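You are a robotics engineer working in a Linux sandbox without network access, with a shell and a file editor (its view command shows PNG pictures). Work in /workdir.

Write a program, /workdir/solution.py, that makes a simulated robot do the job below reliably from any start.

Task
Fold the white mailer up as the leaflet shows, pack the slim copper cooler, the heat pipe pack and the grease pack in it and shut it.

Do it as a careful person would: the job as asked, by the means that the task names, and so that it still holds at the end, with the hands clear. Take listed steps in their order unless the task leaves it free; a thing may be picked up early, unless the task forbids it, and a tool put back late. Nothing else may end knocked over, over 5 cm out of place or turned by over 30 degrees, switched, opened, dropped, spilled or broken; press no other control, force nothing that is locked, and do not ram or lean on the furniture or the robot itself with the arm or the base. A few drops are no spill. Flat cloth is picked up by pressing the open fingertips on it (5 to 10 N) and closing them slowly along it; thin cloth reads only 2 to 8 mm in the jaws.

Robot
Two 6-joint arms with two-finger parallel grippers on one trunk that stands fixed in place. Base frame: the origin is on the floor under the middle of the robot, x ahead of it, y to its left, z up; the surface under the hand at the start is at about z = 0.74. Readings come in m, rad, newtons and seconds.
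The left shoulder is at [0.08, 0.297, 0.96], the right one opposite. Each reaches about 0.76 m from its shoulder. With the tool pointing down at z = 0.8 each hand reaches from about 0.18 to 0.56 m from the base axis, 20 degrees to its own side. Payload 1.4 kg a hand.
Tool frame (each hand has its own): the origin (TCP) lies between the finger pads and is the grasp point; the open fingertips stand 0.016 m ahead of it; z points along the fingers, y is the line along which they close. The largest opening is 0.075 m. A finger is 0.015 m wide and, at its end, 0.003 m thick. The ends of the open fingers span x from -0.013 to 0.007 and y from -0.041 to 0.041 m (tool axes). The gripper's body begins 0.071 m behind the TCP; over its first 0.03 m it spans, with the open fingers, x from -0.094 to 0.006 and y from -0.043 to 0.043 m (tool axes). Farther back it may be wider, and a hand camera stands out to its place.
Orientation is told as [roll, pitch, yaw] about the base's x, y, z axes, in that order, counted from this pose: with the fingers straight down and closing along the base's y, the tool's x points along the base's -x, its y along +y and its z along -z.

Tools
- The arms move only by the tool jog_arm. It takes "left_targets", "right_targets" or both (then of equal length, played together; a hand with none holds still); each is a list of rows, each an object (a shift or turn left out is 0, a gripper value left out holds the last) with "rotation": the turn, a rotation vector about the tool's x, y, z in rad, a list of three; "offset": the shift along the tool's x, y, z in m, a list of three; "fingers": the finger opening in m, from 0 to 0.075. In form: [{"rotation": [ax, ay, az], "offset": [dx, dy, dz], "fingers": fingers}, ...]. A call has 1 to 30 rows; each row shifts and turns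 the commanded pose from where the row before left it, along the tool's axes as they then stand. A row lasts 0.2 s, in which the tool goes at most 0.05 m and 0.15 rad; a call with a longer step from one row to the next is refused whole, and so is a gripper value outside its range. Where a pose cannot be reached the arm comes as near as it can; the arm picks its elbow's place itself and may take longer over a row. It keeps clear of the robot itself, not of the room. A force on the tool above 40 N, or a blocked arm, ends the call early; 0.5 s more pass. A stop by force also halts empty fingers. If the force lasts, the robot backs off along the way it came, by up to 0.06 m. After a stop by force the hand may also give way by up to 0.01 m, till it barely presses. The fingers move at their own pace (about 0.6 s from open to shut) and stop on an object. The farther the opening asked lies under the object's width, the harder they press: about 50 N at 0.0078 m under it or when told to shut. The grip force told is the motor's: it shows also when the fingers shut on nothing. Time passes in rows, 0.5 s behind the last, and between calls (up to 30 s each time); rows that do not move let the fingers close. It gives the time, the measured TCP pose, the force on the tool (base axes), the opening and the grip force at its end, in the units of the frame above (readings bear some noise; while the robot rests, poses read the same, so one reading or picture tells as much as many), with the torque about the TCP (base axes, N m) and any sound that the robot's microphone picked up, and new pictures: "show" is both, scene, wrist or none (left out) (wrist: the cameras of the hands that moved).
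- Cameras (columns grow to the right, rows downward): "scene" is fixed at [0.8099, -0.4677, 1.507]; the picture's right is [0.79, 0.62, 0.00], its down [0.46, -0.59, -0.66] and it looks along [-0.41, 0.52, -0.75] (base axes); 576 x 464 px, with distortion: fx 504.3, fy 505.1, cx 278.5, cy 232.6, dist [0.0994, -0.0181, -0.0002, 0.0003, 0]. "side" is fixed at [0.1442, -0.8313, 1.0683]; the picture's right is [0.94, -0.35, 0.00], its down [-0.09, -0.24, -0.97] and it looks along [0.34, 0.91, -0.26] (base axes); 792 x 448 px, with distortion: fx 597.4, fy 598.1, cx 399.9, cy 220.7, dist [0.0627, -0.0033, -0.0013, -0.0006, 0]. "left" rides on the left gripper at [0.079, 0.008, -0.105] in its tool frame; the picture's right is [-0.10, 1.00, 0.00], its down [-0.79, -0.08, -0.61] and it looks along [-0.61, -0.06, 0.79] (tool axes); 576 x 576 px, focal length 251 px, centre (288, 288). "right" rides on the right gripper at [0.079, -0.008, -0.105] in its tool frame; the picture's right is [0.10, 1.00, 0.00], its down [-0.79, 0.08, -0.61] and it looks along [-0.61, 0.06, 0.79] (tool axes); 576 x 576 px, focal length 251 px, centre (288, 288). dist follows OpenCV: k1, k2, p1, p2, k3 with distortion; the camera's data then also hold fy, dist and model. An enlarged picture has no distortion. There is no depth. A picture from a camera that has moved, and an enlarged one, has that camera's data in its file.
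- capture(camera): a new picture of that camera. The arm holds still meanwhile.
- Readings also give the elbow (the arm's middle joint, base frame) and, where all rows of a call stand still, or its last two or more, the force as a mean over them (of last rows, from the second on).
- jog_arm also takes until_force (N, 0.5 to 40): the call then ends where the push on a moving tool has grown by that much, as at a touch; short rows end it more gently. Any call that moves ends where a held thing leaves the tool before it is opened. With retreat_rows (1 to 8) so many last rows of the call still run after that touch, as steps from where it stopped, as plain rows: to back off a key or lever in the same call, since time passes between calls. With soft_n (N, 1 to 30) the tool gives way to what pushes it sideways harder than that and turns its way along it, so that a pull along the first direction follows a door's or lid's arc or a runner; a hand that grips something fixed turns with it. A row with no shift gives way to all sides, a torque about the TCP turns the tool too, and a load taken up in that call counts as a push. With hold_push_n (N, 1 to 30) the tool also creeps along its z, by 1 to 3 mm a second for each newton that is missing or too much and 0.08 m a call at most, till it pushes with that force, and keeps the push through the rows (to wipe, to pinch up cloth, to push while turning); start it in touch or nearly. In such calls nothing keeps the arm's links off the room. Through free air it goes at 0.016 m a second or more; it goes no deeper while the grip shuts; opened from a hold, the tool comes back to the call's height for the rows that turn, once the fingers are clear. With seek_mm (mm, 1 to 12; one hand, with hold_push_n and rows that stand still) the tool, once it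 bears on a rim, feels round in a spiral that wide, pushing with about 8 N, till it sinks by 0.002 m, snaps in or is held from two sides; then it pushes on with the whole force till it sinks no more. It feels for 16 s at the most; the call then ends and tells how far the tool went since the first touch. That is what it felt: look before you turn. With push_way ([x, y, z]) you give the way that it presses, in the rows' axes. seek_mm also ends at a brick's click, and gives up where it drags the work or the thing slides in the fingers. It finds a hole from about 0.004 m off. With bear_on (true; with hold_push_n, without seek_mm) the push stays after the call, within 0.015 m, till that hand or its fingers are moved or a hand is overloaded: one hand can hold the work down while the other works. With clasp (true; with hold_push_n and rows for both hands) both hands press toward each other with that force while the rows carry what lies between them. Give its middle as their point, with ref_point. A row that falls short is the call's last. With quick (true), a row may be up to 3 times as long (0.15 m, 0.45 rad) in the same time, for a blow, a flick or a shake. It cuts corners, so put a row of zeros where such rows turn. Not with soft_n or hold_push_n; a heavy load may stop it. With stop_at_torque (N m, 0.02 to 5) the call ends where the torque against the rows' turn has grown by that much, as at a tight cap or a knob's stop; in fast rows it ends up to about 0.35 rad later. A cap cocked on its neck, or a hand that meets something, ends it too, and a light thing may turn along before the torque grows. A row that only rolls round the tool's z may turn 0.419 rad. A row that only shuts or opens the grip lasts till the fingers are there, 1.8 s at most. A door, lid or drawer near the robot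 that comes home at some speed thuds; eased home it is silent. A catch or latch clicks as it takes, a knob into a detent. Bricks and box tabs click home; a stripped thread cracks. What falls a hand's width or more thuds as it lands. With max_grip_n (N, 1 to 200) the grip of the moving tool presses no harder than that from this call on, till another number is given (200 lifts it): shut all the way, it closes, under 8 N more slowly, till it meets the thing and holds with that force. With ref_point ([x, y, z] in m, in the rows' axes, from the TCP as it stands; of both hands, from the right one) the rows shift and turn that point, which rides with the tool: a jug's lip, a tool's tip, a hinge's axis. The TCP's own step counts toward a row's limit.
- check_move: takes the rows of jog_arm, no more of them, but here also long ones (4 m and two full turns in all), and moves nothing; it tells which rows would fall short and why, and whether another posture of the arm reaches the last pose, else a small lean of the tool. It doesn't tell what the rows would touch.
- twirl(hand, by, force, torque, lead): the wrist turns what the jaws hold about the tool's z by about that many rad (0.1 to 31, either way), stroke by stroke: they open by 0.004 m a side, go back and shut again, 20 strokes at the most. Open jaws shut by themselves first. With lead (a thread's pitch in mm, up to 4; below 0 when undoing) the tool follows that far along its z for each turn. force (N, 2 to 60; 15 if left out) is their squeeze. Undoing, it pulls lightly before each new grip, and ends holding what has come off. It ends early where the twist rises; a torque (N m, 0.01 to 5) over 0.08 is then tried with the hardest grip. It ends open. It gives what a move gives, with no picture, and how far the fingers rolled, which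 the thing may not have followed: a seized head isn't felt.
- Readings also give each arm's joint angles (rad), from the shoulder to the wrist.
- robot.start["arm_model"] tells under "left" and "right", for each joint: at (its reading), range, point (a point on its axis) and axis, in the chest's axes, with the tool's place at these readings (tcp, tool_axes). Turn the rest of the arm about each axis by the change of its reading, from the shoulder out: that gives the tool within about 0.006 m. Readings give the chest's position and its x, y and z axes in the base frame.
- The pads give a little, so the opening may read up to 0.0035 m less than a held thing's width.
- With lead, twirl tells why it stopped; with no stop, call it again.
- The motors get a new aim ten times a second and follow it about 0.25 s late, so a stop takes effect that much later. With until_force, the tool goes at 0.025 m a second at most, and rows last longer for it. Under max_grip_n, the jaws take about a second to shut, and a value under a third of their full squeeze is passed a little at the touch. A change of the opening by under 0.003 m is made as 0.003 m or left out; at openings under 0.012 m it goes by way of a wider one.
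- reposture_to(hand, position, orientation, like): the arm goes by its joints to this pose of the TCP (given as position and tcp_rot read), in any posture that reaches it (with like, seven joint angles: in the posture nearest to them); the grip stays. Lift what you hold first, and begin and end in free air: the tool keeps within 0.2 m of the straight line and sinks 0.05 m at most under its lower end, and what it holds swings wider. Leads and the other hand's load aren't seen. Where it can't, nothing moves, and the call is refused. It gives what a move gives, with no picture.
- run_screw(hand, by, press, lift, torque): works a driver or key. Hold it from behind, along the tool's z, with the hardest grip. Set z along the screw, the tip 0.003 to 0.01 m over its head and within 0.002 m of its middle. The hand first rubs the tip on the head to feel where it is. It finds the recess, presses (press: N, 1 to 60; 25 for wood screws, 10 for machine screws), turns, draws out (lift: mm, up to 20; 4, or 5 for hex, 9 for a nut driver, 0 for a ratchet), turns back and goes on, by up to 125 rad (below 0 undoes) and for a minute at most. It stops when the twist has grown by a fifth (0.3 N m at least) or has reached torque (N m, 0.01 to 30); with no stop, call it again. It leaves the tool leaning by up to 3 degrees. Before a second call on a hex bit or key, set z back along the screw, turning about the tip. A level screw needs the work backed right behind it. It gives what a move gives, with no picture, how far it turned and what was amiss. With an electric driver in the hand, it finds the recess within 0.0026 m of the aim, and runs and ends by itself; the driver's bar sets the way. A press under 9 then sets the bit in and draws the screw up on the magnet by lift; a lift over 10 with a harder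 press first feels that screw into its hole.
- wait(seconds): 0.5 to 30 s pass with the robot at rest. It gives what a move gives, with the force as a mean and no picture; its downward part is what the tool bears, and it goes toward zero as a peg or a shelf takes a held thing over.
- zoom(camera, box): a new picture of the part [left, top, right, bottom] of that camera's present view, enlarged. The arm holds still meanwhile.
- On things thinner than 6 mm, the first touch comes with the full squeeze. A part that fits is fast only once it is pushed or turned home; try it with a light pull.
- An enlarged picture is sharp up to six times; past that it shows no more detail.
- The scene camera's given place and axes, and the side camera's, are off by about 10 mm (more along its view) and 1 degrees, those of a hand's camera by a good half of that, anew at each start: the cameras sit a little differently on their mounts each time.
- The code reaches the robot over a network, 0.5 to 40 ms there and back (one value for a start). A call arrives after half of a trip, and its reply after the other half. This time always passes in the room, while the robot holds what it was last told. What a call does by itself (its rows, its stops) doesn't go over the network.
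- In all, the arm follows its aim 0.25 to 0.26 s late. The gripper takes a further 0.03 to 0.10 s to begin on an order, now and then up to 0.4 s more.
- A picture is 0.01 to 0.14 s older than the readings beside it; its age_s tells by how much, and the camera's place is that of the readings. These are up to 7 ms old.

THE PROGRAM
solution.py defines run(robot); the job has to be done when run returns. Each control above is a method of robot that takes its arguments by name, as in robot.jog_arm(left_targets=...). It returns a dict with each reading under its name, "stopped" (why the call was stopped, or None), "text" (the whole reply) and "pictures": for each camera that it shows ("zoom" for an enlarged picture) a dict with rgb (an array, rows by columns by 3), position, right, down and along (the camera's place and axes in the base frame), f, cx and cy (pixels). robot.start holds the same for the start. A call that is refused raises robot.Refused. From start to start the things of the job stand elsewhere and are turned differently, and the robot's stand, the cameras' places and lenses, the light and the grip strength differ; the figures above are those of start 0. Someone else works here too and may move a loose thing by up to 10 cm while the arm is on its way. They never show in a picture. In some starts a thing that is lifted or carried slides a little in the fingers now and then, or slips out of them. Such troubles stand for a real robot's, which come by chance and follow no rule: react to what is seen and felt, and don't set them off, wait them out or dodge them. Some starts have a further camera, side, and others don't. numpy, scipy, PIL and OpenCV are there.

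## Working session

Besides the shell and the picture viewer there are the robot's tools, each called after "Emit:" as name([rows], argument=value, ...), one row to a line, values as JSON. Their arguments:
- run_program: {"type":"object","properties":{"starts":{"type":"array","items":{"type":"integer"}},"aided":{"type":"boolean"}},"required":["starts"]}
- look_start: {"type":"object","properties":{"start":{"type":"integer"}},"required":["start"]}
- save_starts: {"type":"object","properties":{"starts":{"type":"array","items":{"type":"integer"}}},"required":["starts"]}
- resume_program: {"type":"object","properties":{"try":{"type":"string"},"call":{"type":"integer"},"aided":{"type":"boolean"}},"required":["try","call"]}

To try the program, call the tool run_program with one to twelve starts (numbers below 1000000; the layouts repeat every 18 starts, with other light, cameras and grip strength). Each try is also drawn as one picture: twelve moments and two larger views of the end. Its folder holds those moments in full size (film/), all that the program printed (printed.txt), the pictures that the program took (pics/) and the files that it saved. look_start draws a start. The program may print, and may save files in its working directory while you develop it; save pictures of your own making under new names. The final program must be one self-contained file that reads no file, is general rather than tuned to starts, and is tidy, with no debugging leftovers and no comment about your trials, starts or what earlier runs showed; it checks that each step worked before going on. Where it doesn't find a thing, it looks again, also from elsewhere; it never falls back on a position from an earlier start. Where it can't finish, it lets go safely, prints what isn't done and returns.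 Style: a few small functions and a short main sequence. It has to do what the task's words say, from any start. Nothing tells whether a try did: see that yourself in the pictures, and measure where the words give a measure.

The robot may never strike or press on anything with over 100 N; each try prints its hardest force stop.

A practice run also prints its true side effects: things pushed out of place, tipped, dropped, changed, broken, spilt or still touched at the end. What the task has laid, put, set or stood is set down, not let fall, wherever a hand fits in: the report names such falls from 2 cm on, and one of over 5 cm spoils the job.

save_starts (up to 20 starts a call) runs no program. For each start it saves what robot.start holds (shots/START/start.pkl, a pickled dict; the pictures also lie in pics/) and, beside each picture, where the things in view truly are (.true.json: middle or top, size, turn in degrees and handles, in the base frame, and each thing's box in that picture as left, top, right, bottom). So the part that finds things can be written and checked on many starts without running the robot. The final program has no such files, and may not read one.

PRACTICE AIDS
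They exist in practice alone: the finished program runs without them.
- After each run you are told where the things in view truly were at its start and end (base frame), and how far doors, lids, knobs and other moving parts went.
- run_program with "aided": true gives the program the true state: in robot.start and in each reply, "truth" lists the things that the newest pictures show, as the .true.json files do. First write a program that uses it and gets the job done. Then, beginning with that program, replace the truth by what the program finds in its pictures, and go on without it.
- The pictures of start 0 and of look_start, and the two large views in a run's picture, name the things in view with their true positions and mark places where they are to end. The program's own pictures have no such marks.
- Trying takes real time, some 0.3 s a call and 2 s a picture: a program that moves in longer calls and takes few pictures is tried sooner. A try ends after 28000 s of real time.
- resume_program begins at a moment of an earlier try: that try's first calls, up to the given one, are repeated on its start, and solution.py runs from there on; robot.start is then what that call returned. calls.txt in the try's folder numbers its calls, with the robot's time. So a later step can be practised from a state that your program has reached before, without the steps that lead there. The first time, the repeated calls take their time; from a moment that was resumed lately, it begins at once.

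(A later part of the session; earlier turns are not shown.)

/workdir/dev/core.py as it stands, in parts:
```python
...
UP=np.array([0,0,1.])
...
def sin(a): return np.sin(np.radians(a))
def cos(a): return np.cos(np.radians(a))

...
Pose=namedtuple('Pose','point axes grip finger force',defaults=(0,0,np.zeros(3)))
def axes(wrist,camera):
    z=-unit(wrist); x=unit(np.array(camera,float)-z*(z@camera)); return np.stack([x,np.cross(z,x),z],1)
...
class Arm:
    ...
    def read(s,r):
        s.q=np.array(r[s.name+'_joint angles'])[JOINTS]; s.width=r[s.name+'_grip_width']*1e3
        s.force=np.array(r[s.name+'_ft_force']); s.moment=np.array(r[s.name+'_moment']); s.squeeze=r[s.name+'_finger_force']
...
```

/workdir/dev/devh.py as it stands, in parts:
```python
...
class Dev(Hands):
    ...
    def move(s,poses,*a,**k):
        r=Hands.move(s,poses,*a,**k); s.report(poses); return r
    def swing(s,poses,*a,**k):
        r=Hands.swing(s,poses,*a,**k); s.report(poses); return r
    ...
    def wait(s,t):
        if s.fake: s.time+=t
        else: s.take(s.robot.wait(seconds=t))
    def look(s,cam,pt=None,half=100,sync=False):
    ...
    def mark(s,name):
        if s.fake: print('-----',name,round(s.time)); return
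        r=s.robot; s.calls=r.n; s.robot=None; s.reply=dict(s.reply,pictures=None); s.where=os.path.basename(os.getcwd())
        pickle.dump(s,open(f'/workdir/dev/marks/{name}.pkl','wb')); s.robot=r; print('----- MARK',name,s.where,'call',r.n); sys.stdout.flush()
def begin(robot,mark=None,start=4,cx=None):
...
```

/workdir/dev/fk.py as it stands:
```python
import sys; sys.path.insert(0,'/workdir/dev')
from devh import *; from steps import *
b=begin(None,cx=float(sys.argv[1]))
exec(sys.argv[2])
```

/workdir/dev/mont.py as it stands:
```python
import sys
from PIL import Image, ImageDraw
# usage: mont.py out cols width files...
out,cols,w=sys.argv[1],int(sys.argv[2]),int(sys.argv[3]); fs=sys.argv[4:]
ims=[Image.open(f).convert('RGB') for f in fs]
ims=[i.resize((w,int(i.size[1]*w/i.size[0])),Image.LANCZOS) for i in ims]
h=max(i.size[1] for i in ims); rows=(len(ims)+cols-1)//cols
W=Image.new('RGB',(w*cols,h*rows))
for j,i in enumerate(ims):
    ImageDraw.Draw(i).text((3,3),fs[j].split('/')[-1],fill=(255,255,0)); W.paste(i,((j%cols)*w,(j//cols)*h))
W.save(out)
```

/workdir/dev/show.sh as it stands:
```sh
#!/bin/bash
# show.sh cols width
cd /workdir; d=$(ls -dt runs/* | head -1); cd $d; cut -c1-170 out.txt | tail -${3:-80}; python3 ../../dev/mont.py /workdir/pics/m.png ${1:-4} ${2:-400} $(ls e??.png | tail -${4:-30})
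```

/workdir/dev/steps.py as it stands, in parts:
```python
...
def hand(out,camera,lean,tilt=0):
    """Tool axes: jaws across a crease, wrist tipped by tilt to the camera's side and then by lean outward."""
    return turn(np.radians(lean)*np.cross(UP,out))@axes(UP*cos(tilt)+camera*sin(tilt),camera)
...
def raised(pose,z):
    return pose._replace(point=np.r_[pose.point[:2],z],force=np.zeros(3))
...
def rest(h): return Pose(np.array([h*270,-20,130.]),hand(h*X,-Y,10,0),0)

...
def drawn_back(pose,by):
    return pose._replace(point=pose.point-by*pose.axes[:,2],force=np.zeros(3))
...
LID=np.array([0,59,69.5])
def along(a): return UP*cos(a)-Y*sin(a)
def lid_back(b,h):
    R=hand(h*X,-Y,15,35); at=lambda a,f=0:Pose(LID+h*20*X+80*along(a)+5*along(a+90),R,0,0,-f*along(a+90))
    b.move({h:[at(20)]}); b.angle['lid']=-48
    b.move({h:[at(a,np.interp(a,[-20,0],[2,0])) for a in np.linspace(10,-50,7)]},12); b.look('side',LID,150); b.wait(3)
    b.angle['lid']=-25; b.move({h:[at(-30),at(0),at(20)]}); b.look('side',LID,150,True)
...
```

View /workdir/pics/leaf.png

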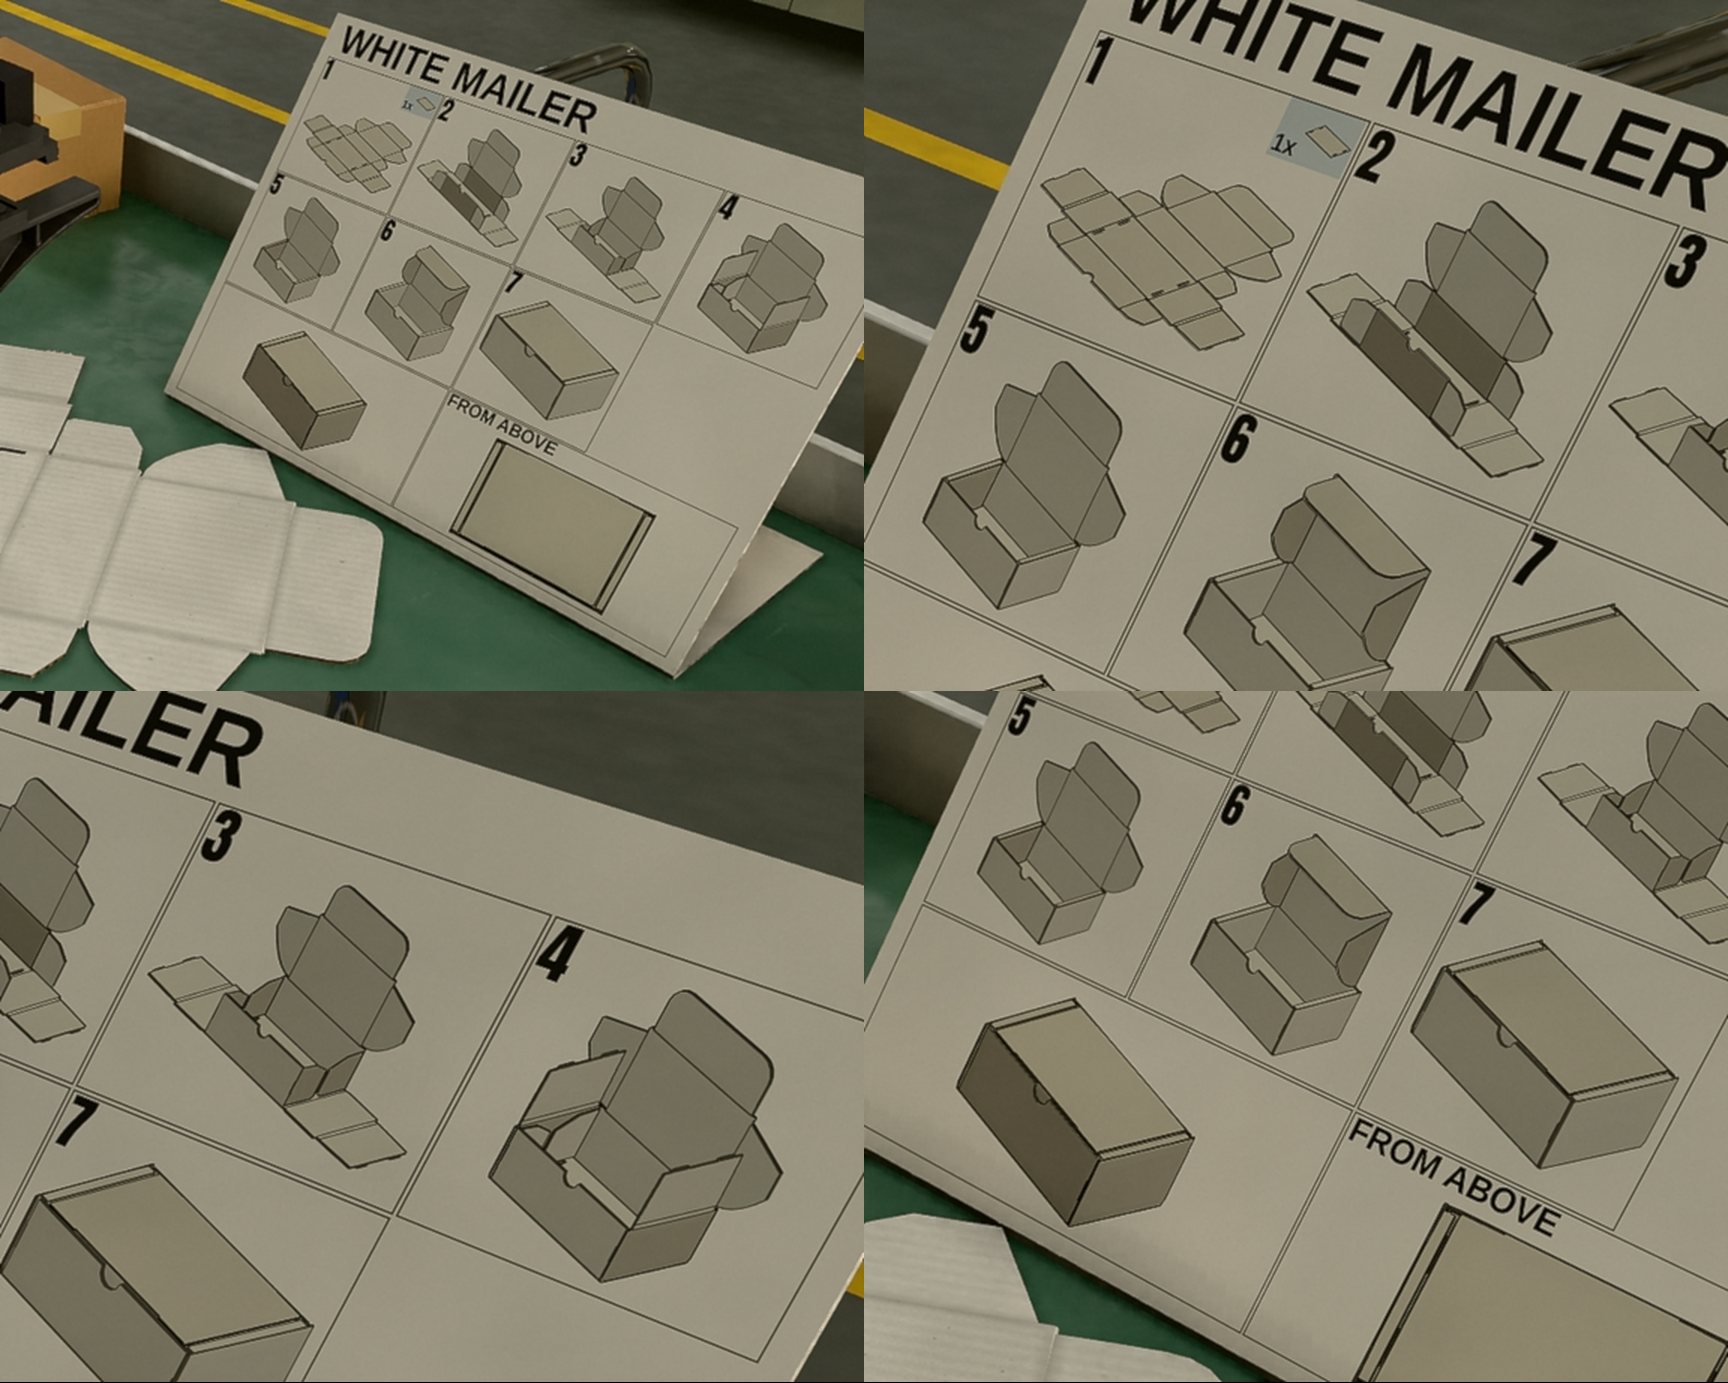

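```bash
cd /workdir; ls runs/058_start4; ls runs/057_start4 | head -40; cat runs/058_start4/out.txt | tail -40 | cut -c1-170
```

```text
calls.txt
e01.pkl
e01.png
e02.pkl
e02.png
e03.pkl
e03.png
e04.pkl
e04.png
film
film.png
out.txt
pics
printed.txt
solution.py
calls.txt
e01.pkl
e01.png
e02.pkl
e02.png
e03.pkl
e03.png
e04.pkl
e04.png
e05.pkl
e05.png
e06.pkl
e06.png
e07.pkl
e07.png
e08.pkl
e08.png
film
film.png
out.txt
pics
printed.txt
solution.py
  grasp -1 20
L [-310.  102.  110.] e [ 0.7 -0.8  0.2] F [ 2. -8. -0.] w 72.0/0 t 348
L [-310.  102.   35.] e [ 1.6  2.5 -0.2] F [-1.  6. -2.] w 72.0/0 t 350
L [-310.  102.    5.] e [ 1.5 -2.7 -2. ] F [ 1. -7.  3.] w 72.0/0 t 352
L [-310.  102.    5.] e [-0.3 -1.4 -2.8] F [ 0. -0.  3.] w 50.0/10 t 354
L [-310.  102.   70.] e [ 0.5 -8.  -8.2] F [ 1. -1. -6.] w 50.0/12 t 356
L [-200  -10  125] e [-1.9 -6.9 -2.1] F [ 2.  6. -2.] w 50.0/11 t 358
L [  0.   0. 110.] e [-0.1  0.8  1.4] F [-6. -7. -2.] w 50.0/11 t 360
L [ 0.  0. 18.] e [-2.9 -3.5 -2.8] F [-0. -0. -4.] w 50.0/11 t 364
L [0. 0. 8.] e [-3.7 -5.1 -2.9] F [-3. -3.  5.] w 50.0/11 t 365
  >> e01 F=89 | ([0.365, 0.011, 0.742], -89.0, 0)
L [-200  -10  125] e [-1.7 -2.3  0. ] F [ 3.  7. -0.] w 59.9/0 t 369
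  grasp 1 20
R [308.  76. 110.] e [ 0.6  0.1 -1.2] F [ 2. -6.  0.] w 58.0/0 t 371
R [308.  76.  35.] e [-0.1 -2.  -3.3] F [-0.  7. -2.] w 58.0/0 t 374
R [308.  76.   5.] e [0.  0.9 0.5] F [-1.  4. -1.] w 58.0/0 t 376
R [308.  76.   5.] e [-0.1  0.3 -0.8] F [ 1. -2.  5.] w 35.5/10 t 378
R [308.  76.  70.] e [ 0.3 -4.3 -4.4] F [ 1.  0. -6.] w 35.5/10 t 379
R [200 -10 125] e [ 0.5 -3.4 -2.2] F [-2.  7. -2.] w 35.5/9 t 384
R [  0.   0. 110.] e [ 1.3 -0.7 -0.9] F [-2.  0. -1.] w 35.5/10 t 386
R [ 0.  0. 34.] e [-18.   17.9  16.1] F [-1. -2.  8.] w 35.5/9 t 389
R [ 0.  0. 24.] e [-22.1  24.4  25.3] F [ 1. -2.  8.] w 35.5/10 t 390
  >> e02 L=-4 | ([0.375, 0.006, 0.742], -85.0, 0)
R [200 -10 125] e [ 1.5  0.8 -1.7] F [-2.  7. -0.] w 45.6/0 t 394
  grasp -1 20
L [-218.  270.  110.] e [0.4 1.  7.4] F [-0. -4.  2.] w 50.0/0 t 399
L [-218.  270.   35.] e [  3.3   7.6 -11.3] F [ 1.  5. -2.] w 50.0/0 t 401
L [-218.  270.    5.] e [ 1.6 -3.2 -1.1] F [ -3. -15.   1.] w 50.0/0 t 403
L [-218.  270.    5.] e [-2.1 -1.5 -2. ] F [1. 6. 6.] w 27.4/14 t 405
L [-218.  270.   70.] e [-1.8 -1.2  0.2] F [ 1. -4. -3.] w 27.4/13 t 407
L [-200  -10  125] e [-1.8 -2.8  0.2] F [1. 6. 0.] w 27.4/13 t 411
L [  0.   0. 110.] e [ 0.   0.3 -0. ] F [-5. -7. -0.] w 27.4/13 t 413
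L [ 0.  0. 50.] e [ 3.  -0.   4.1] F [-4. -5.  2.] w 27.4/13 t 416
L [ 0.  0. 40.] e [-3.5 -7.4 -5.6] F [ 0. -0.  4.] w 27.4/13 t 417
  >> e03  | ([0.375, 0.006, 0.741], -85.0, 0)
L [-200  -10  125] e [-2.7 -2.5 -0.6] F [ 2.  6. -1.] w 38.4/0 t 421
R [270. -20. 130.] e [ 1.2 -1.2 -2.1] F [-0. -7. -1.] w 0.0/43 t 425
L [-270.  -20.  130.] e [-1.3 -3.9 -1.1] F [ 0. -6. -1.] w 0.0/42 t 425
  >> e04  | ([0.375, 0.006, 0.741], -85.0, 0)
----- MARK pk 058_start4 call 498
```

```bash
cd /workdir/dev; python3 - <<'E'
s=open('steps.py').read()
s=s[:s.index('def lid_back')]+'''def on_rim(h,y=-15,x=87): return Pose(np.array([h*x,y,72.]),hand(h*X,-Y,55,10),0,0,-12*UP)
def on_wing(h,lid,a,grip=0,lean=42):
    out=h*X*cos(a)+along(lid+90)*sin(a)
    return Pose(LID+h*82*X+69*along(lid)+40*out,axes(along(lid)*cos(lean)+out*sin(lean),out),grip)
def on_flap(h,lid,flap,grip=0,lean=60,x=55,r=35):
    d=along(lid+flap)
    return Pose(LID+h*x*X+109.5*along(lid)+r*d,axes(d*cos(lean)+h*X*sin(lean),CAM*(h*X-d)),grip)
CAM=1
'''
open('steps.py','w').write(s)
E
for cx in 355 385; do python3 fk.py $cx "
exec(open('pre2.txt').read())
b.swing({-1:[on_rim(-1)]})
for lid,a in ((0,0),(8,0),(8,45),(8,90),(5,120),(0,150)):
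    b.angle['lid']=lid; b.angle['wing',1]=a; b.swing({1:[on_wing(1,lid,a,3)]})
b.angle['wing',1]=b.angle['wing',-1]=88
for lean in (30,60,80):
  print(lean)
  for lid,f in ((0,0),(-35,50),(-75,100),(-40,58),(-40,0),(0,80),(30,90)):
    b.angle['lid']=lid; b.angle['flap']=f; b.swing({1:[on_flap(1,lid,f,3,lean)]})
" | cut -c1-130; done
```

```text
L [-87. -15.  72.] q [10, 23, 140, -15, 40, 30] fe-:7(f+1 t0) o-:1(f+1 t4) t-:6(f+1 t12) i-:-0(f+1 t0) w-:2(f-1 t60)
R [122.  59. 138.] q [17, 19, 106, 37, 50, -66] w+:-1(f-1 t0)
R [122.  49. 138.] q [19, 11, 118, 25, 53, -65] w+:-1(f-1 t0)
R [110.  21. 134.] q [33, -4, 142, -8, 86, -10] w+:-1(f-1 t0)
R [ 82.  10. 132.] q [52, 5, 131, 5, 128, 41] w+:-0(f+1 t12)
R [ 62.  18. 135.] q [55, 23, 102, 45, 136, 84] w+:-1(f+1 t12)
   UNREACHABLE 1 [ 47.  39. 138.] 30.0 [ 51.  48.  60.  81. 129. 114.]
R [ 47.  39. 138.] q [51, 48, 60, 81, 129, 114] L:-0(f+1 t0) Fl:-1(f+1 t72) ARM:23
30
R [ 55.  59. 214.] q [31, 24, 78, 58, 65, -54] Fl:-1(f-1 t4)
R [ 55. 113. 193.] q [31, 23, 87, 39, 72, -57] Fl:-1(f-1 t16)
R [ 55. 150. 130.] q [30, 27, 100, 14, 76, -60] Fl:-1(f-1 t16) w+:6(f+1 t36)
R [ 55. 119. 187.] q [31, 22, 91, 34, 73, -58] Fl:-1(f-1 t12)
   UNREACHABLE 1 [ 55. 152. 180.] 109.3 [ 20.  59.  34.  71.  47. -62.]
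R [ 55. 152. 180.] q [20, 59, 34, 71, 47, -62] Fl:-1(f+1 t32)
R [ 55.  25. 185.] q [58, 18, 158, -79, 119, -79] Fl:-1(f-1 t0) BEAM:-10(motor)
   UNREACHABLE 1 [ 55. -26. 147.] 247.7 [-16.  99. 172. -81.   7. 114.]
R [ 55. -26. 147.] q [-16, 99, 172, -81, 7, 114] BEAM:-191(f+1 t0) TABLE:-18
60
R [ 55.  59. 214.] q [20, 14, 105, 27, 36, -52] Fl:-1(f-1 t4)
R [ 55. 113. 193.] q [19, 18, 107, 11, 39, -58] Fl:-1(f-1 t16)
R [ 55. 150. 130.] q [18, 28, 112, -11, 41, -62] Fl:-1(f-1 t16) w+:1(f+1 t32)
R [ 55. 119. 187.] q [19, 18, 109, 7, 40, -59] Fl:-1(f-1 t12)
   UNREACHABLE 1 [ 55. 152. 180.] 55.3 [ 13.  78.   5.  81.  23. -59.]
R [ 55. 152. 180.] q [13, 78, 5, 81, 23, -59] 
   UNREACHABLE 1 [ 55.  25. 185.] 71.4 [ 35.  21. 166. -81.  66. -82.]
R [ 55.  25. 185.] q [35, 21, 166, -81, 66, -82] w+:-1(f-1 t16) BEAM:10(motor)
   UNREACHABLE 1 [ 55. -26. 147.] 284.3 [  8. 100. 172. -81.   7. 114.]
R [ 55. -26. 147.] q [8, 100, 172, -81, 7, 114] BEAM:-193(f+1 t0) TABLE:-19
80
R [ 55.  59. 214.] q [14, 15, 124, -18, 18, -31] Fl:-1(f-1 t4)
R [ 55. 113. 193.] q [13, 24, 118, -25, 19, -43] Fl:-1(f-1 t16)
R [ 55. 150. 130.] q [12, 39, 115, -40, 20, -50] Fl:-1(f-1 t16) w+:-0(f+1 t28)
R [ 55. 119. 187.] q [13, 25, 118, -28, 20, -45] Fl:-1(f-1 t12)
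R [ 55. 152. 180.] q [10, 49, 75, 23, 9, -18] Fl:-1(f-1 t4)
   UNREACHABLE 1 [ 55.  25. 185.] 75.3 [ 21.  28. 159. -81.  32. -81.]
R [ 55.  25. 185.] q [21, 28, 159, -81, 32, -81] w+:-1(f-1 t20)
   UNREACHABLE 1 [ 55. -26. 147.] 271.2 [ 15.  85. 172. -81.   7. 114.]
R [ 55. -26. 147.] q [15, 85, 172, -81, 7, 114] BEAM:-153(f+1 t0) TABLE:-11
L [-87. -15.  72.] q [9, 27, 133, -11, 40, 28] fe-:7(f+1 t0) o-:1(f+1 t4) t-:6(f+1 t12) i-:-0(f+1 t0) w-:2(f-1 t60)
R [122.  59. 138.] q [16, 25, 97, 41, 50, -68] w+:-1(f-1 t0)
R [122.  49. 138.] q [17, 17, 110, 28, 53, -67] w+:-1(f-1 t0)
R [110.  21. 134.] q [30, 1, 136, -8, 83, -13] w+:-1(f-1 t0)
R [ 82.  10. 132.] q [48, 9, 127, 3, 125, 37] w+:-0(f+1 t12)
R [ 62.  18. 135.] q [51, 25, 98, 42, 136, 79] w+:-1(f+1 t12)
   UNREACHABLE 1 [ 47.  39. 138.] 46.7 [ 48.  53.  49.  81. 130. 114.]
R [ 47.  39. 138.] q [48, 53, 49, 81, 130, 114] L:-1(f+1 t28) Fl:-1(f+1 t40) ARM:20
30
R [ 55.  59. 214.] q [29, 31, 68, 63, 64, -56] Fl:-1(f-1 t4)
R [ 55. 113. 193.] q [29, 29, 78, 42, 71, -59] Fl:-1(f-1 t16)
R [ 55. 150. 130.] q [28, 32, 92, 18, 75, -62] Fl:-1(f-1 t16) w+:6(f+1 t36)
R [ 55. 119. 187.] q [29, 28, 82, 37, 72, -60] Fl:-1(f-1 t12)
   UNREACHABLE 1 [ 55. 152. 180.] 102.5 [ 19.  59.  34.  70.  48. -62.]
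R [ 55. 152. 180.] q [19, 59, 34, 70, 48, -62] Fl:-1(f+1 t28)
R [ 55.  25. 185.] q [53, 20, 154, -78, 113, -80] Fl:-1(f-1 t0)
   UNREACHABLE 1 [ 55. -26. 147.] 277.4 [-11. 102. 172. -81.   7. 114.]
R [ 55. -26. 147.] q [-11, 102, 172, -81, 7, 114] BEAM:-198(f+1 t0) TABLE:-18
60
R [ 55.  59. 214.] q [18, 20, 96, 31, 35, -54] Fl:-1(f-1 t4)
R [ 55. 113. 193.] q [18, 24, 99, 15, 39, -60] Fl:-1(f-1 t16)
R [ 55. 150. 130.] q [17, 33, 104, -6, 41, -64] Fl:-1(f-1 t16) w+:1(f+1 t32)
R [ 55. 119. 187.] q [18, 24, 101, 11, 39, -61] Fl:-1(f-1 t12)
   UNREACHABLE 1 [ 55. 152. 180.] 51.1 [ 13.  65.  34.  71.  23. -53.]
R [ 55. 152. 180.] q [13, 65, 34, 71, 23, -53] Fl:-1(f-1 t16)
   UNREACHABLE 1 [ 55.  25. 185.] 48.1 [ 31.  23. 160. -81.  62. -82.]
R [ 55.  25. 185.] q [31, 23, 160, -81, 62, -82] w+:-1(f+1 t24)
   UNREACHABLE 1 [ 55. -26. 147.] 310.7 [  9.  98. 172. -81.   7. 114.]
R [ 55. -26. 147.] q [9, 98, 172, -81, 7, 114] BEAM:-188(f+1 t0) TABLE:-19
80
R [ 55.  59. 214.] q [13, 20, 116, -13, 17, -33] Fl:-1(f-1 t4)
R [ 55. 113. 193.] q [12, 29, 110, -20, 18, -44] Fl:-1(f-1 t16)
R [ 55. 150. 130.] q [12, 43, 106, -34, 19, -51] Fl:-1(f-1 t16) w+:-0(f+1 t28)
R [ 55. 119. 187.] q [12, 30, 110, -23, 19, -46] Fl:-1(f-1 t12)
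R [ 55. 152. 180.] q [10, 57, 59, 34, 9, -22] Fl:-1(f-1 t4)
   UNREACHABLE 1 [ 55.  25. 185.] 49.9 [ 19.  30. 152. -81.  30. -81.]
R [ 55.  25. 185.] q [19, 30, 152, -81, 30, -81] w+:-1(f+1 t24)
   UNREACHABLE 1 [ 55. -26. 147.] 289.3 [ 15.  84. 167. -81.   7. 114.]
R [ 55. -26. 147.] q [15, 84, 167, -81, 7, 114] BEAM:-133(f+1 t0) TABLE:-25
```

```bash
cd /workdir/dev; for cx in 355 385; do python3 fk.py $cx "
for lean in (15,25,33,42):
  for lid in (0,8,16):
    ok=[a for a in range(0,170,5) if reachable(b,1,on_wing(1,lid,a,3,lean))]
    print(lean,lid,ok[:1],ok[-1:],np.degrees(b.arm[1].posture(*b.target(on_wing(1,lid,ok[-1],3,lean)))[0]).round())
" | cut -c1-130; done
```

```text
15 0 [0] [160] [ 40.  38.  71.  74. 104. 112.]
15 8 [0] [155] [ 43.  29.  86.  61. 110. 110.]
15 16 [0] [155] [ 47.  24.  97.  52. 116. 114.]
25 0 [0] [155] [ 44.  41.  67.  78. 114. 112.]
25 8 [0] [150] [ 48.  32.  83.  66. 120. 111.]
25 16 [0] [145] [ 52.  26.  96.  54. 127. 111.]
33 0 [0] [150] [ 48.  42.  67.  80. 121. 112.]
33 8 [0] [145] [ 52.  34.  83.  67. 128. 112.]
33 16 [0] [140] [ 56.  28.  95.  56. 135. 112.]
42 0 [0] [145] [ 51.  43.  68.  81. 130. 113.]
42 8 [0] [140] [ 55.  36.  83.  69. 137. 113.]
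42 16 [0] [135] [ 60.  31.  96.  58. 144. 114.]
15 0 [0] [165] [ 37.  46.  58.  80. 104. 114.]
15 8 [0] [160] [ 40.  35.  76.  65. 109. 112.]
15 16 [0] [155] [ 44.  28.  91.  52. 116. 111.]
25 0 [0] [150] [ 42.  44.  62.  77. 115. 104.]
25 8 [0] [155] [ 45.  39.  72.  70. 119. 113.]
25 16 [0] [150] [ 48.  31.  88.  57. 126. 112.]
33 0 [0] [145] [ 45.  44.  63.  77. 123. 103.]
33 8 [0] [150] [ 48.  40.  71.  72. 127. 114.]
33 16 [0] [145] [ 52.  33.  87.  59. 134. 113.]
42 0 [0] [140] [ 49.  43.  67.  75. 132. 103.]
42 8 [0] [140] [ 52.  39.  78.  67. 137. 109.]
42 16 [0] [135] [ 56.  33.  92.  54. 145. 108.]
```

```bash
cd /workdir/dev; python3 - <<'E'
s=open('steps.py').read()
s=s[:s.index('def on_rim')]+'''def on_rim(h,y=-20,x=87): return Pose(np.array([h*x,y,72.]),hand(h*X,-Y,55,15),0,0,-12*UP)
def hold_rim(b,h,also={}):
    p=on_rim(h); b.swing({h:[drawn_back(raised(p,90),70),raised(p,90)],**also},settle=1); b.move({h:[raised(p,72),p]},8)
def leave_rim(b,h):
    p=on_rim(h); b.move({h:[raised(p,72),raised(p,90),drawn_back(raised(p,90),70)]},25)
def on_wing(h,a,grip=0,lean=29,lid=4):
    out=h*X*cos(a)+along(lid+90)*sin(a)
    return Pose(LID+h*82*X+68*along(lid)+43*out,axes(along(lid)*cos(lean)+out*sin(lean),out),grip)
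def wing(b,h,most=150):
    V=LID+60*UP; start=on_wing(h,0,36,lid=0)
    hold_rim(b,-h,{h:[drawn_back(start,110),drawn_back(start,45)]}); b.move({h:[drawn_back(start,45)]},settle=1); b.move({h:[start]},12)
    b.move({h:[start._replace(grip=0)]*3}); b.look('side',V,150); b.angle['wing',h]=most; b.angle['lid']=4
    b.move({h:[on_wing(h,a) for a in np.linspace(0,most,16)]},14); b.look('side',V,150); b.wait(4)
    b.angle['wing',h]=88; b.move({h:[on_wing(h,a) for a in np.linspace(most,90,7)]},20)
    free=on_wing(h,90,30); b.move({h:[free]*2+[drawn_back(free,50)]},25); b.look('side',V,150,True)
    b.swing({h:[drawn_back(on_wing(h,20,30),110)]}); leave_rim(b,-h)
def on_flap(h,lid,flap,grip=0,lean=30,x=45,r=38):
    d=along(lid+flap)
    return Pose(LID+h*x*X+109.5*along(lid)+r*d,axes(d*cos(lean)+h*X*sin(lean),h*X-d),grip)
'''
open('steps.py','w').write(s)
E
python3 fk.py 359 "
exec(open('pre2.txt').read())
b.swing({1:[rest(1)],-1:[rest(-1)]})
wing(b,1); wing(b,-1)
" | cut -c1-130
```

```text
R [270. -20. 130.] q [2, 13, 112, 52, 80, 4] 
L [-270.  -20.  130.] q [-3, 13, 112, 52, 80, -1] 
L [-87. -20.  90.] q [10, 16, 146, -21, 43, 35] 
R [147.  59. 177.] q [19, 19, 93, 55, 63, -67] 
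L [-87. -20.  72.] q [10, 21, 147, -26, 43, 35] fe-:5(f+1 t0) o-:1(f+1 t4) t-:5(f+1 t12) i-:-1(f+1 t0)
R [147.  59. 177.] q [19, 19, 93, 55, 63, -67] 
R [125.  59. 138.] q [22, 22, 98, 45, 63, -64] 
R [125.  59. 138.] q [22, 22, 98, 45, 63, -64] Fl:5(f-1 t60) w+:-1(f-1 t0)
R [ 45.  33. 136.] q [48, 38, 74, 73, 121, 112] Fl:-1(f+1 t64) w+:-1(f+1 t16)
R [ 82.  11. 134.] q [45, 11, 115, 27, 113, 41] Fl:3(f+1 t60) w+:-1(f-1 t4)
R [ 82. -16. 176.] q [48, 4, 112, 37, 114, 44] 
R [173.  15. 231.] q [19, -3, 106, 50, 70, -46] 
L [-142.  -38.  129.] q [-2, 4, 144, 6, 37, 19] 
R [ 87. -20.  90.] q [16, 18, 145, -27, 47, 42] 
L [-147.   59.  177.] q [15, 17, 95, 56, 62, -72] 
R [ 87. -20.  72.] q [16, 22, 146, -32, 47, 42] fe+:5(f-1 t0) o+:1(f-1 t4) t+:5(f-1 t12) i+:-1(f-1 t0)
L [-147.   59.  177.] q [15, 17, 95, 56, 62, -72] 
L [-125.   59.  138.] q [18, 20, 101, 46, 63, -68] 
L [-125.   59.  138.] q [18, 20, 101, 46, 63, -68] Fl:5(f-1 t60) w-:-1(f-1 t0)
L [-45.  33. 136.] q [46, 32, 83, 67, 121, 109] Fl:-1(f-1 t64) w-:-1(f-1 t16)
L [-82.  11. 134.] q [41, 7, 121, 23, 112, 38] Fl:3(f-1 t60) w-:-1(f+1 t4)
L [-82. -16. 176.] q [45, -1, 118, 34, 113, 41] 
L [-173.   15.  231.] q [14, -4, 108, 52, 68, -51] 
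R [142. -38. 129.] q [5, 4, 146, -3, 40, 28] 
```

```bash
cd /workdir/dev; cat >> steps.py <<'E'
def flap_path(h,stops,**k):
    return [on_flap(h,*p,**k) for u,v in zip(stops,stops[1:]) for p in np.linspace(u,v,2+int(abs(np.subtract(u,v)).max()/12))[1:]]
def crease_flap(b,h=1,lid=-80,flap=105):
    V=LID+60*UP; start=on_flap(h,0,0,44)
    b.swing({h:[drawn_back(start,45)._replace(point=start.point+[h*100,0,50]),drawn_back(start,45)]},settle=1); b.move({h:[start]},12)
    b.move({h:[start._replace(grip=0)]*3}); b.look('side',V,150); b.angle['lid'],b.angle['flap']=lid,flap
    b.move({h:flap_path(h,[(0,0),(0,25),(lid,flap)])},14); b.look('side',V,150); b.wait(4)
    end=lid*.6+4,flap*.6-4; b.angle['lid'],b.angle['flap']=end
    b.move({h:flap_path(h,[(lid,flap),end])},20)
    free=on_flap(h,*end,44); b.move({h:[free]*2+[drawn_back(free,45),drawn_back(free,45)._replace(point=free.point+[h*120,-60,40])]},25); b.look('side',V,150,True)
E
cat > ../solution.py <<'E'
import sys; sys.path.insert(0,'/workdir/dev')
from devh import *; from steps import *
def run(robot):
    b=begin(robot,'r2')
    wing(b,1); wing(b,-1); b.mark('wg'); hold_rim(b,1); crease_flap(b,-1); leave_rim(b,1); b.swing({1:[rest(1)],-1:[rest(-1)]}); b.look('side',LID,170,True); b.mark('cf')
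E
python3 fk.py 359 "
exec(open('pre2.txt').read()); b.angle['wing',1]=b.angle['wing',-1]=88
b.swing({1:[rest(1)],-1:[rest(-1)]}); hold_rim(b,1); crease_flap(b,-1); b.swing({1:[rest(1)],-1:[rest(-1)]})
I=pickle.load(open('/workdir/dev/items.pkl','rb'))[4]
for k,n in enumerate(('slim copper cooler','heat pipe pack','grease pack')):
    t=I[n]; pack(b,to_mailer(b,np.array(t['centre'])*1e3),b.frame()[0].T@[cos(t['yaw']),sin(t['yaw']),0],t['size'][1]*1e3,k)
" | cut -c1-130 | grep -v "^. .-*[23]"
```

```text
R [ 87. -20.  90.] q [16, 18, 145, -27, 47, 42] 
R [ 87. -20.  72.] q [16, 22, 146, -32, 47, 42] fe+:5(f-1 t0) o+:1(f-1 t4) t+:5(f-1 t12) i+:-1(f-1 t0)
L [-68.  59. 256.] q [26, 21, 72, 69, 64, -59] 
L [-45.  59. 217.] q [29, 23, 79, 59, 64, -56] 
L [-45.  59. 217.] q [29, 23, 79, 59, 64, -56] Fl:-1(f+1 t12)
L [-45. 151. 123.] q [28, 26, 102, 12, 75, -62] Fl:-1(f+1 t0)
L [-45. 125. 185.] q [28, 24, 87, 38, 71, -60] Fl:-1(f+1 t4)
L [-165.   65.  225.] q [13, 3, 104, 48, 64, -75] 
  grasp -1 20
L [  0.   0. 110.] q [43, 26, 97, 39, 76, -44] 
L [ 0.  0. 18.] q [43, 36, 105, 21, 76, -44] 
L [0. 0. 8.] q [43, 38, 106, 19, 76, -44] 
  grasp 1 20
R [  0.   0. 110.] q [46, 30, 90, 41, 76, -41] 
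R [ 0.  0. 34.] q [46, 38, 98, 27, 76, -41] 
R [ 0.  0. 24.] q [46, 39, 98, 25, 76, -41] 
  grasp -1 20
L [  0.   0. 110.] q [43, 26, 97, 39, 76, -44] 
L [ 0.  0. 50.] q [43, 32, 103, 27, 76, -44] 
L [ 0.  0. 40.] q [43, 33, 104, 25, 76, -44] 
```

Emit:
resume_program(try="057_start4", call=408, aided=true)

```text
start 4: the program ran to its end; ended at 445 s after 89 calls; force stops 0; side effects: none; picture: runs/059_start4/film.png
truly, at the start (base frame, m): white mailer middle [0.359, 0.013, 0.741], turned -90.0 degrees; slim copper cooler middle [0.464, 0.322, 0.748], turned 128.0 degrees; white mailer inside top [0.363, 0.013, 0.743], turned -90.0 degrees; heat pipe pack middle [0.448, -0.297, 0.748], turned -32.0 degrees; grease pack middle [0.633, 0.233, 0.748], turned -173.0 degrees; white mailer right outer wall middle [0.358, -0.115, 0.741], turned to -0.0 degrees (shut 90.0, open 0.0); white mailer right front ear middle [0.269, -0.101, 0.741], turned to -0.0 degrees (shut 90.0, open 0.0); white mailer right wall top middle [0.358, -0.152, 0.741], turned to 0.0 degrees (shut 90.0, open 0.0); white mailer right inner wall middle [0.358, -0.189, 0.741], turned to 0.0 degrees (shut 90.0, open 0.0); white mailer right back ear middle [0.448, -0.103, 0.741], turned to 0.0 degrees (shut 90.0, open 0.0); white mailer front wall middle [0.269, 0.014, 0.741], turned to 0.0 degrees (shut 90.0, open 0.0); white mailer back wall middle [0.45, 0.012, 0.741], turned to -0.0 degrees (shut 90.0, open 0.0); white mailer right lid wing middle [0.538, -0.096, 0.741], turned to 0.0 degrees (shut 90.0, open 0.0); white mailer left front ear middle [0.271, 0.129, 0.741], turned to -0.0 degrees (shut 90.0, open 0.0); white mailer lid middle [0.539, 0.011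, 0.741], turned to -0.0 degrees (shut 90.0, open 0.0); white mailer left outer wall middle [0.361, 0.14, 0.741], turned to -0.0 degrees (shut 90.0, open 0.0)
truly, at the end (base frame, m): white mailer middle [0.367, 0.01, 0.741], turned -87.0 degrees; slim copper cooler middle [0.464, 0.322, 0.748], turned 128.0 degrees; white mailer inside top [0.371, 0.01, 0.743], turned -87.0 degrees; heat pipe pack middle [0.448, -0.297, 0.748], turned -32.0 degrees; grease pack middle [0.633, 0.233, 0.748], turned -173.0 degrees; white mailer right wall top middle [0.371, -0.08, 0.81], turned to 89.3 degrees (shut 90.0, open 0.0); white mailer left wall top middle [0.362, 0.1, 0.81], turned to 90.1 degrees (shut 90.0, open 0.0); white mailer right lid wing middle [0.446, -0.07, 0.867], turned to 87.3 degrees (shut 90.0, open 0.0); white mailer right outer wall middle [0.371, -0.084, 0.776], turned to 89.6 degrees (shut 90.0, open 0.0); white mailer left outer wall middle [0.362, 0.103, 0.776], turned to 89.6 degrees (shut 90.0, open 0.0); white mailer right front ear middle [0.339, -0.082, 0.774], turned to 89.5 degrees (shut 90.0, open 0.0); white mailer left lid wing middle [0.438, 0.097, 0.867], turned to 86.3 degrees (shut 90.0, open 0.0); white mailer right inner wall middle [0.37, -0.077, 0.776], turned to 90.1 degrees (shut 90.0, open 0.0); white mailer right back ear middle [0.402, -0.079, 0.774], turned to 89.5 degrees (shut 90.0, open 0.0); white mailer left inner wall middle [0.363, 0.096, 0.776], turned to 89.3 degrees (shut 90.0, open 0.0); white mailer left back ear middle [0.394, 0.101, 0.774], turned to 89.5 degrees (shut 90.0, open 0.0)
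truly, parts that move: white mailer right outer wall turns from 90 (shut) to 0 (open) degrees: -0 at the start, -0 to 90.4 on the way, 89.6 at the end; white mailer right front ear turns from 90 (shut) to 0 (open) degrees: -0 at the start, -0 to 89.5 on the way, 89.5 at the end; white mailer right wall top turns from 90 (shut) to 0 (open) degrees: 0 at the start, 0 to 90.4 on the way, 89.3 at the end; white mailer right inner wall turns from 90 (shut) to 0 (open) degrees: 0 at the start, 0 to 93.5 on the way, 90.1 at the end; white mailer right back ear turns from 90 (shut) to 0 (open) degrees: 0 at the start, 0 to 90.1 on the way, 89.5 at the end; white mailer front wall turns from 90 (shut) to 0 (open) degrees: 0 at the start, 0 to 89.5 on the way, 89.5 at the end; white mailer back wall turns from 90 (shut) to 0 (open) degrees: -0 at the start, -0 to 90.1 on the way, 89.2 at the end; white mailer right lid wing turns from 90 (shut) to 0 (open) degrees: 0 at the start, 0 to 150 on the way, 87.3 at the end
```

```bash
cd /workdir; dev/show.sh 5 380 60 10
```

```text
L [-87. -20.  90.] e [-0.1 -1.  -0.7] F [-1. -5.  2.] w 0.0/40 t 350
R [147.  59. 177.] e [-0.1  0.3 -2.4] F [-0.  4. -1.] w 35.9/0 t 350
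L [-87. -20.  72.] e [-0.3 -4.4 -3. ] F [-3.  1. 16.] w 0.0/40 t 352
R [147.  59. 177.] e [ 0.8 -0.9 -2.4] F [-2.  3. -1.] w 35.9/0 t 354
R [125.  59. 138.] e [ 0.4 -0.9  0.3] F [ 1. -0.  3.] w 35.9/0 t 355
R [125.  59. 138.] e [ 0.4 -1.6 -0.7] F [1. 0. 5.] w 2.1/58 t 357
  >> e01 B=89 F=89 i-=90 t-=91 | ([0.367, 0.01, 0.741], -89.0, 0)
R [ 45.  33. 136.] e [ 0.3 -1.1  0.7] F [ 9. -7. -2.] w 2.1/58 t 364
  >> e02 Fl=-19 L=3 w+=150 | ([0.368, 0.01, 0.742], -88.0, 0)
R [ 82.  11. 134.] e [ 1.5 -1.2  0.8] F [-5.  3.  3.] w 2.1/58 t 372
R [ 82. -16. 176.] e [ 1.8  0.2 -1.1] F [ 1.  1. -5.] w 30.0/0 t 374
  >> e03 Fl=-8 L=1 w+=87 | ([0.368, 0.01, 0.741], -88.0, 0)
R [173.  15. 231.] e [ 0.4 -0.9 -1.5] F [-2. -1. -5.] w 30.0/0 t 378
L [-142.  -38.  129.] e [-0.2 -0.3 -0.2] F [ 2.  1. -6.] w 0.0/40 t 380
R [ 87. -20.  90.] e [ 0.5  0.9 -1.3] F [ 1.  4. -4.] w 0.0/44 t 385
L [-147.   59.  177.] e [-0.3 -0.5 -1.2] F [-2. -3.  0.] w 35.9/0 t 385
R [ 87. -20.  72.] e [ 0.3 -4.5 -3.6] F [ 2.  2. 16.] w 0.0/44 t 387
L [-147.   59.  177.] e [-0.9 -3.6 -3.8] F [-2. -8. -3.] w 35.9/0 t 388
L [-125.   59.  138.] e [-0.7 -0.7 -0.4] F [-1. -0.  4.] w 35.9/0 t 390
L [-125.   59.  138.] e [-0.9 -2.1 -1.4] F [-0.  0.  5.] w 2.1/58 t 392
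  >> e04 L=-0 t+=87 | ([0.368, 0.01, 0.741], -88.0, 0)
L [-45.  33. 136.] e [-2.3 -4.7  0.8] F [-9. -6. -2.] w 2.1/58 t 399
  >> e05 Fl=-19 L=2 w-=148 | ([0.366, 0.011, 0.742], -87.0, 0)
L [-82.  11. 134.] e [-3.3 -4.9  1.2] F [6. 3. 4.] w 2.1/59 t 407
L [-82. -16. 176.] e [-1.8 -1.9 -0.4] F [ 0.  1. -5.] w 30.0/0 t 409
  >> e06 Fl=-8 L=1 w-=86 | ([0.366, 0.011, 0.741], -87.0, 0)
L [-173.   15.  231.] e [-2.2 -3.4 -2.3] F [ 3.  0. -5.] w 30.0/0 t 413
R [142. -38. 129.] e [-0.   1.6  0.4] F [-1.  1. -5.] w 0.0/45 t 415
----- MARK wg 059_start4 call 468
R [ 87. -20.  90.] e [-0.1  1.5  1.1] F [ 1.  6. -2.] w 0.0/44 t 417
R [ 87. -20.  72.] e [ 0.  -4.7 -4.3] F [ 2.  1. 16.] w 0.0/44 t 419
L [-68.  59. 256.] e [0.2 1.8 0.5] F [1. 1. 2.] w 44.1/0 t 422
L [-45.  59. 217.] e [ 0.  -1.4  1.3] F [-1. -1.  3.] w 44.1/0 t 424
L [-45.  59. 217.] e [-0.2 -0.4  1.8] F [-3. -1.  4.] w 2.1/58 t 425
  >> e07 Fl=0 L=-1 i+=91 t+=90 | ([0.366, 0.01, 0.741], -87.0, 0)
L [-45. 151. 123.] e [-1.4  0.3  8.3] F [ 1. -2.  6.] w 2.1/58 t 430
  >> e08 B=85 Fl=101 L=-71 | ([0.366, 0.01, 0.741], -87.0, 0)
L [-45. 125. 185.] e [ 0.3  3.2 -1.5] F [ 2.  2. -0.] w 2.1/58 t 436
L [-165.   65.  225.] e [-1.2 -1.3 -0.5] F [3. 8. 2.] w 43.5/0 t 439
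  >> e09 B=89 L=-42 | ([0.367, 0.01, 0.741], -87.0, 0)
R [142. -38. 129.] e [0.2 0.6 0.9] F [-3.  1. -5.] w 0.0/44 t 441
R [270. -20. 130.] e [ 0.7 -0.4 -0.3] F [-1. -7. -1.] w 0.0/44 t 445
L [-270.  -20.  130.] e [-2.  -2.7 -0.7] F [ 0. -1.  2.] w 0.0/41 t 445
  >> e10  | ([0.367, 0.01, 0.741], -87.0, 0)
----- MARK cf 059_start4 call 497
```

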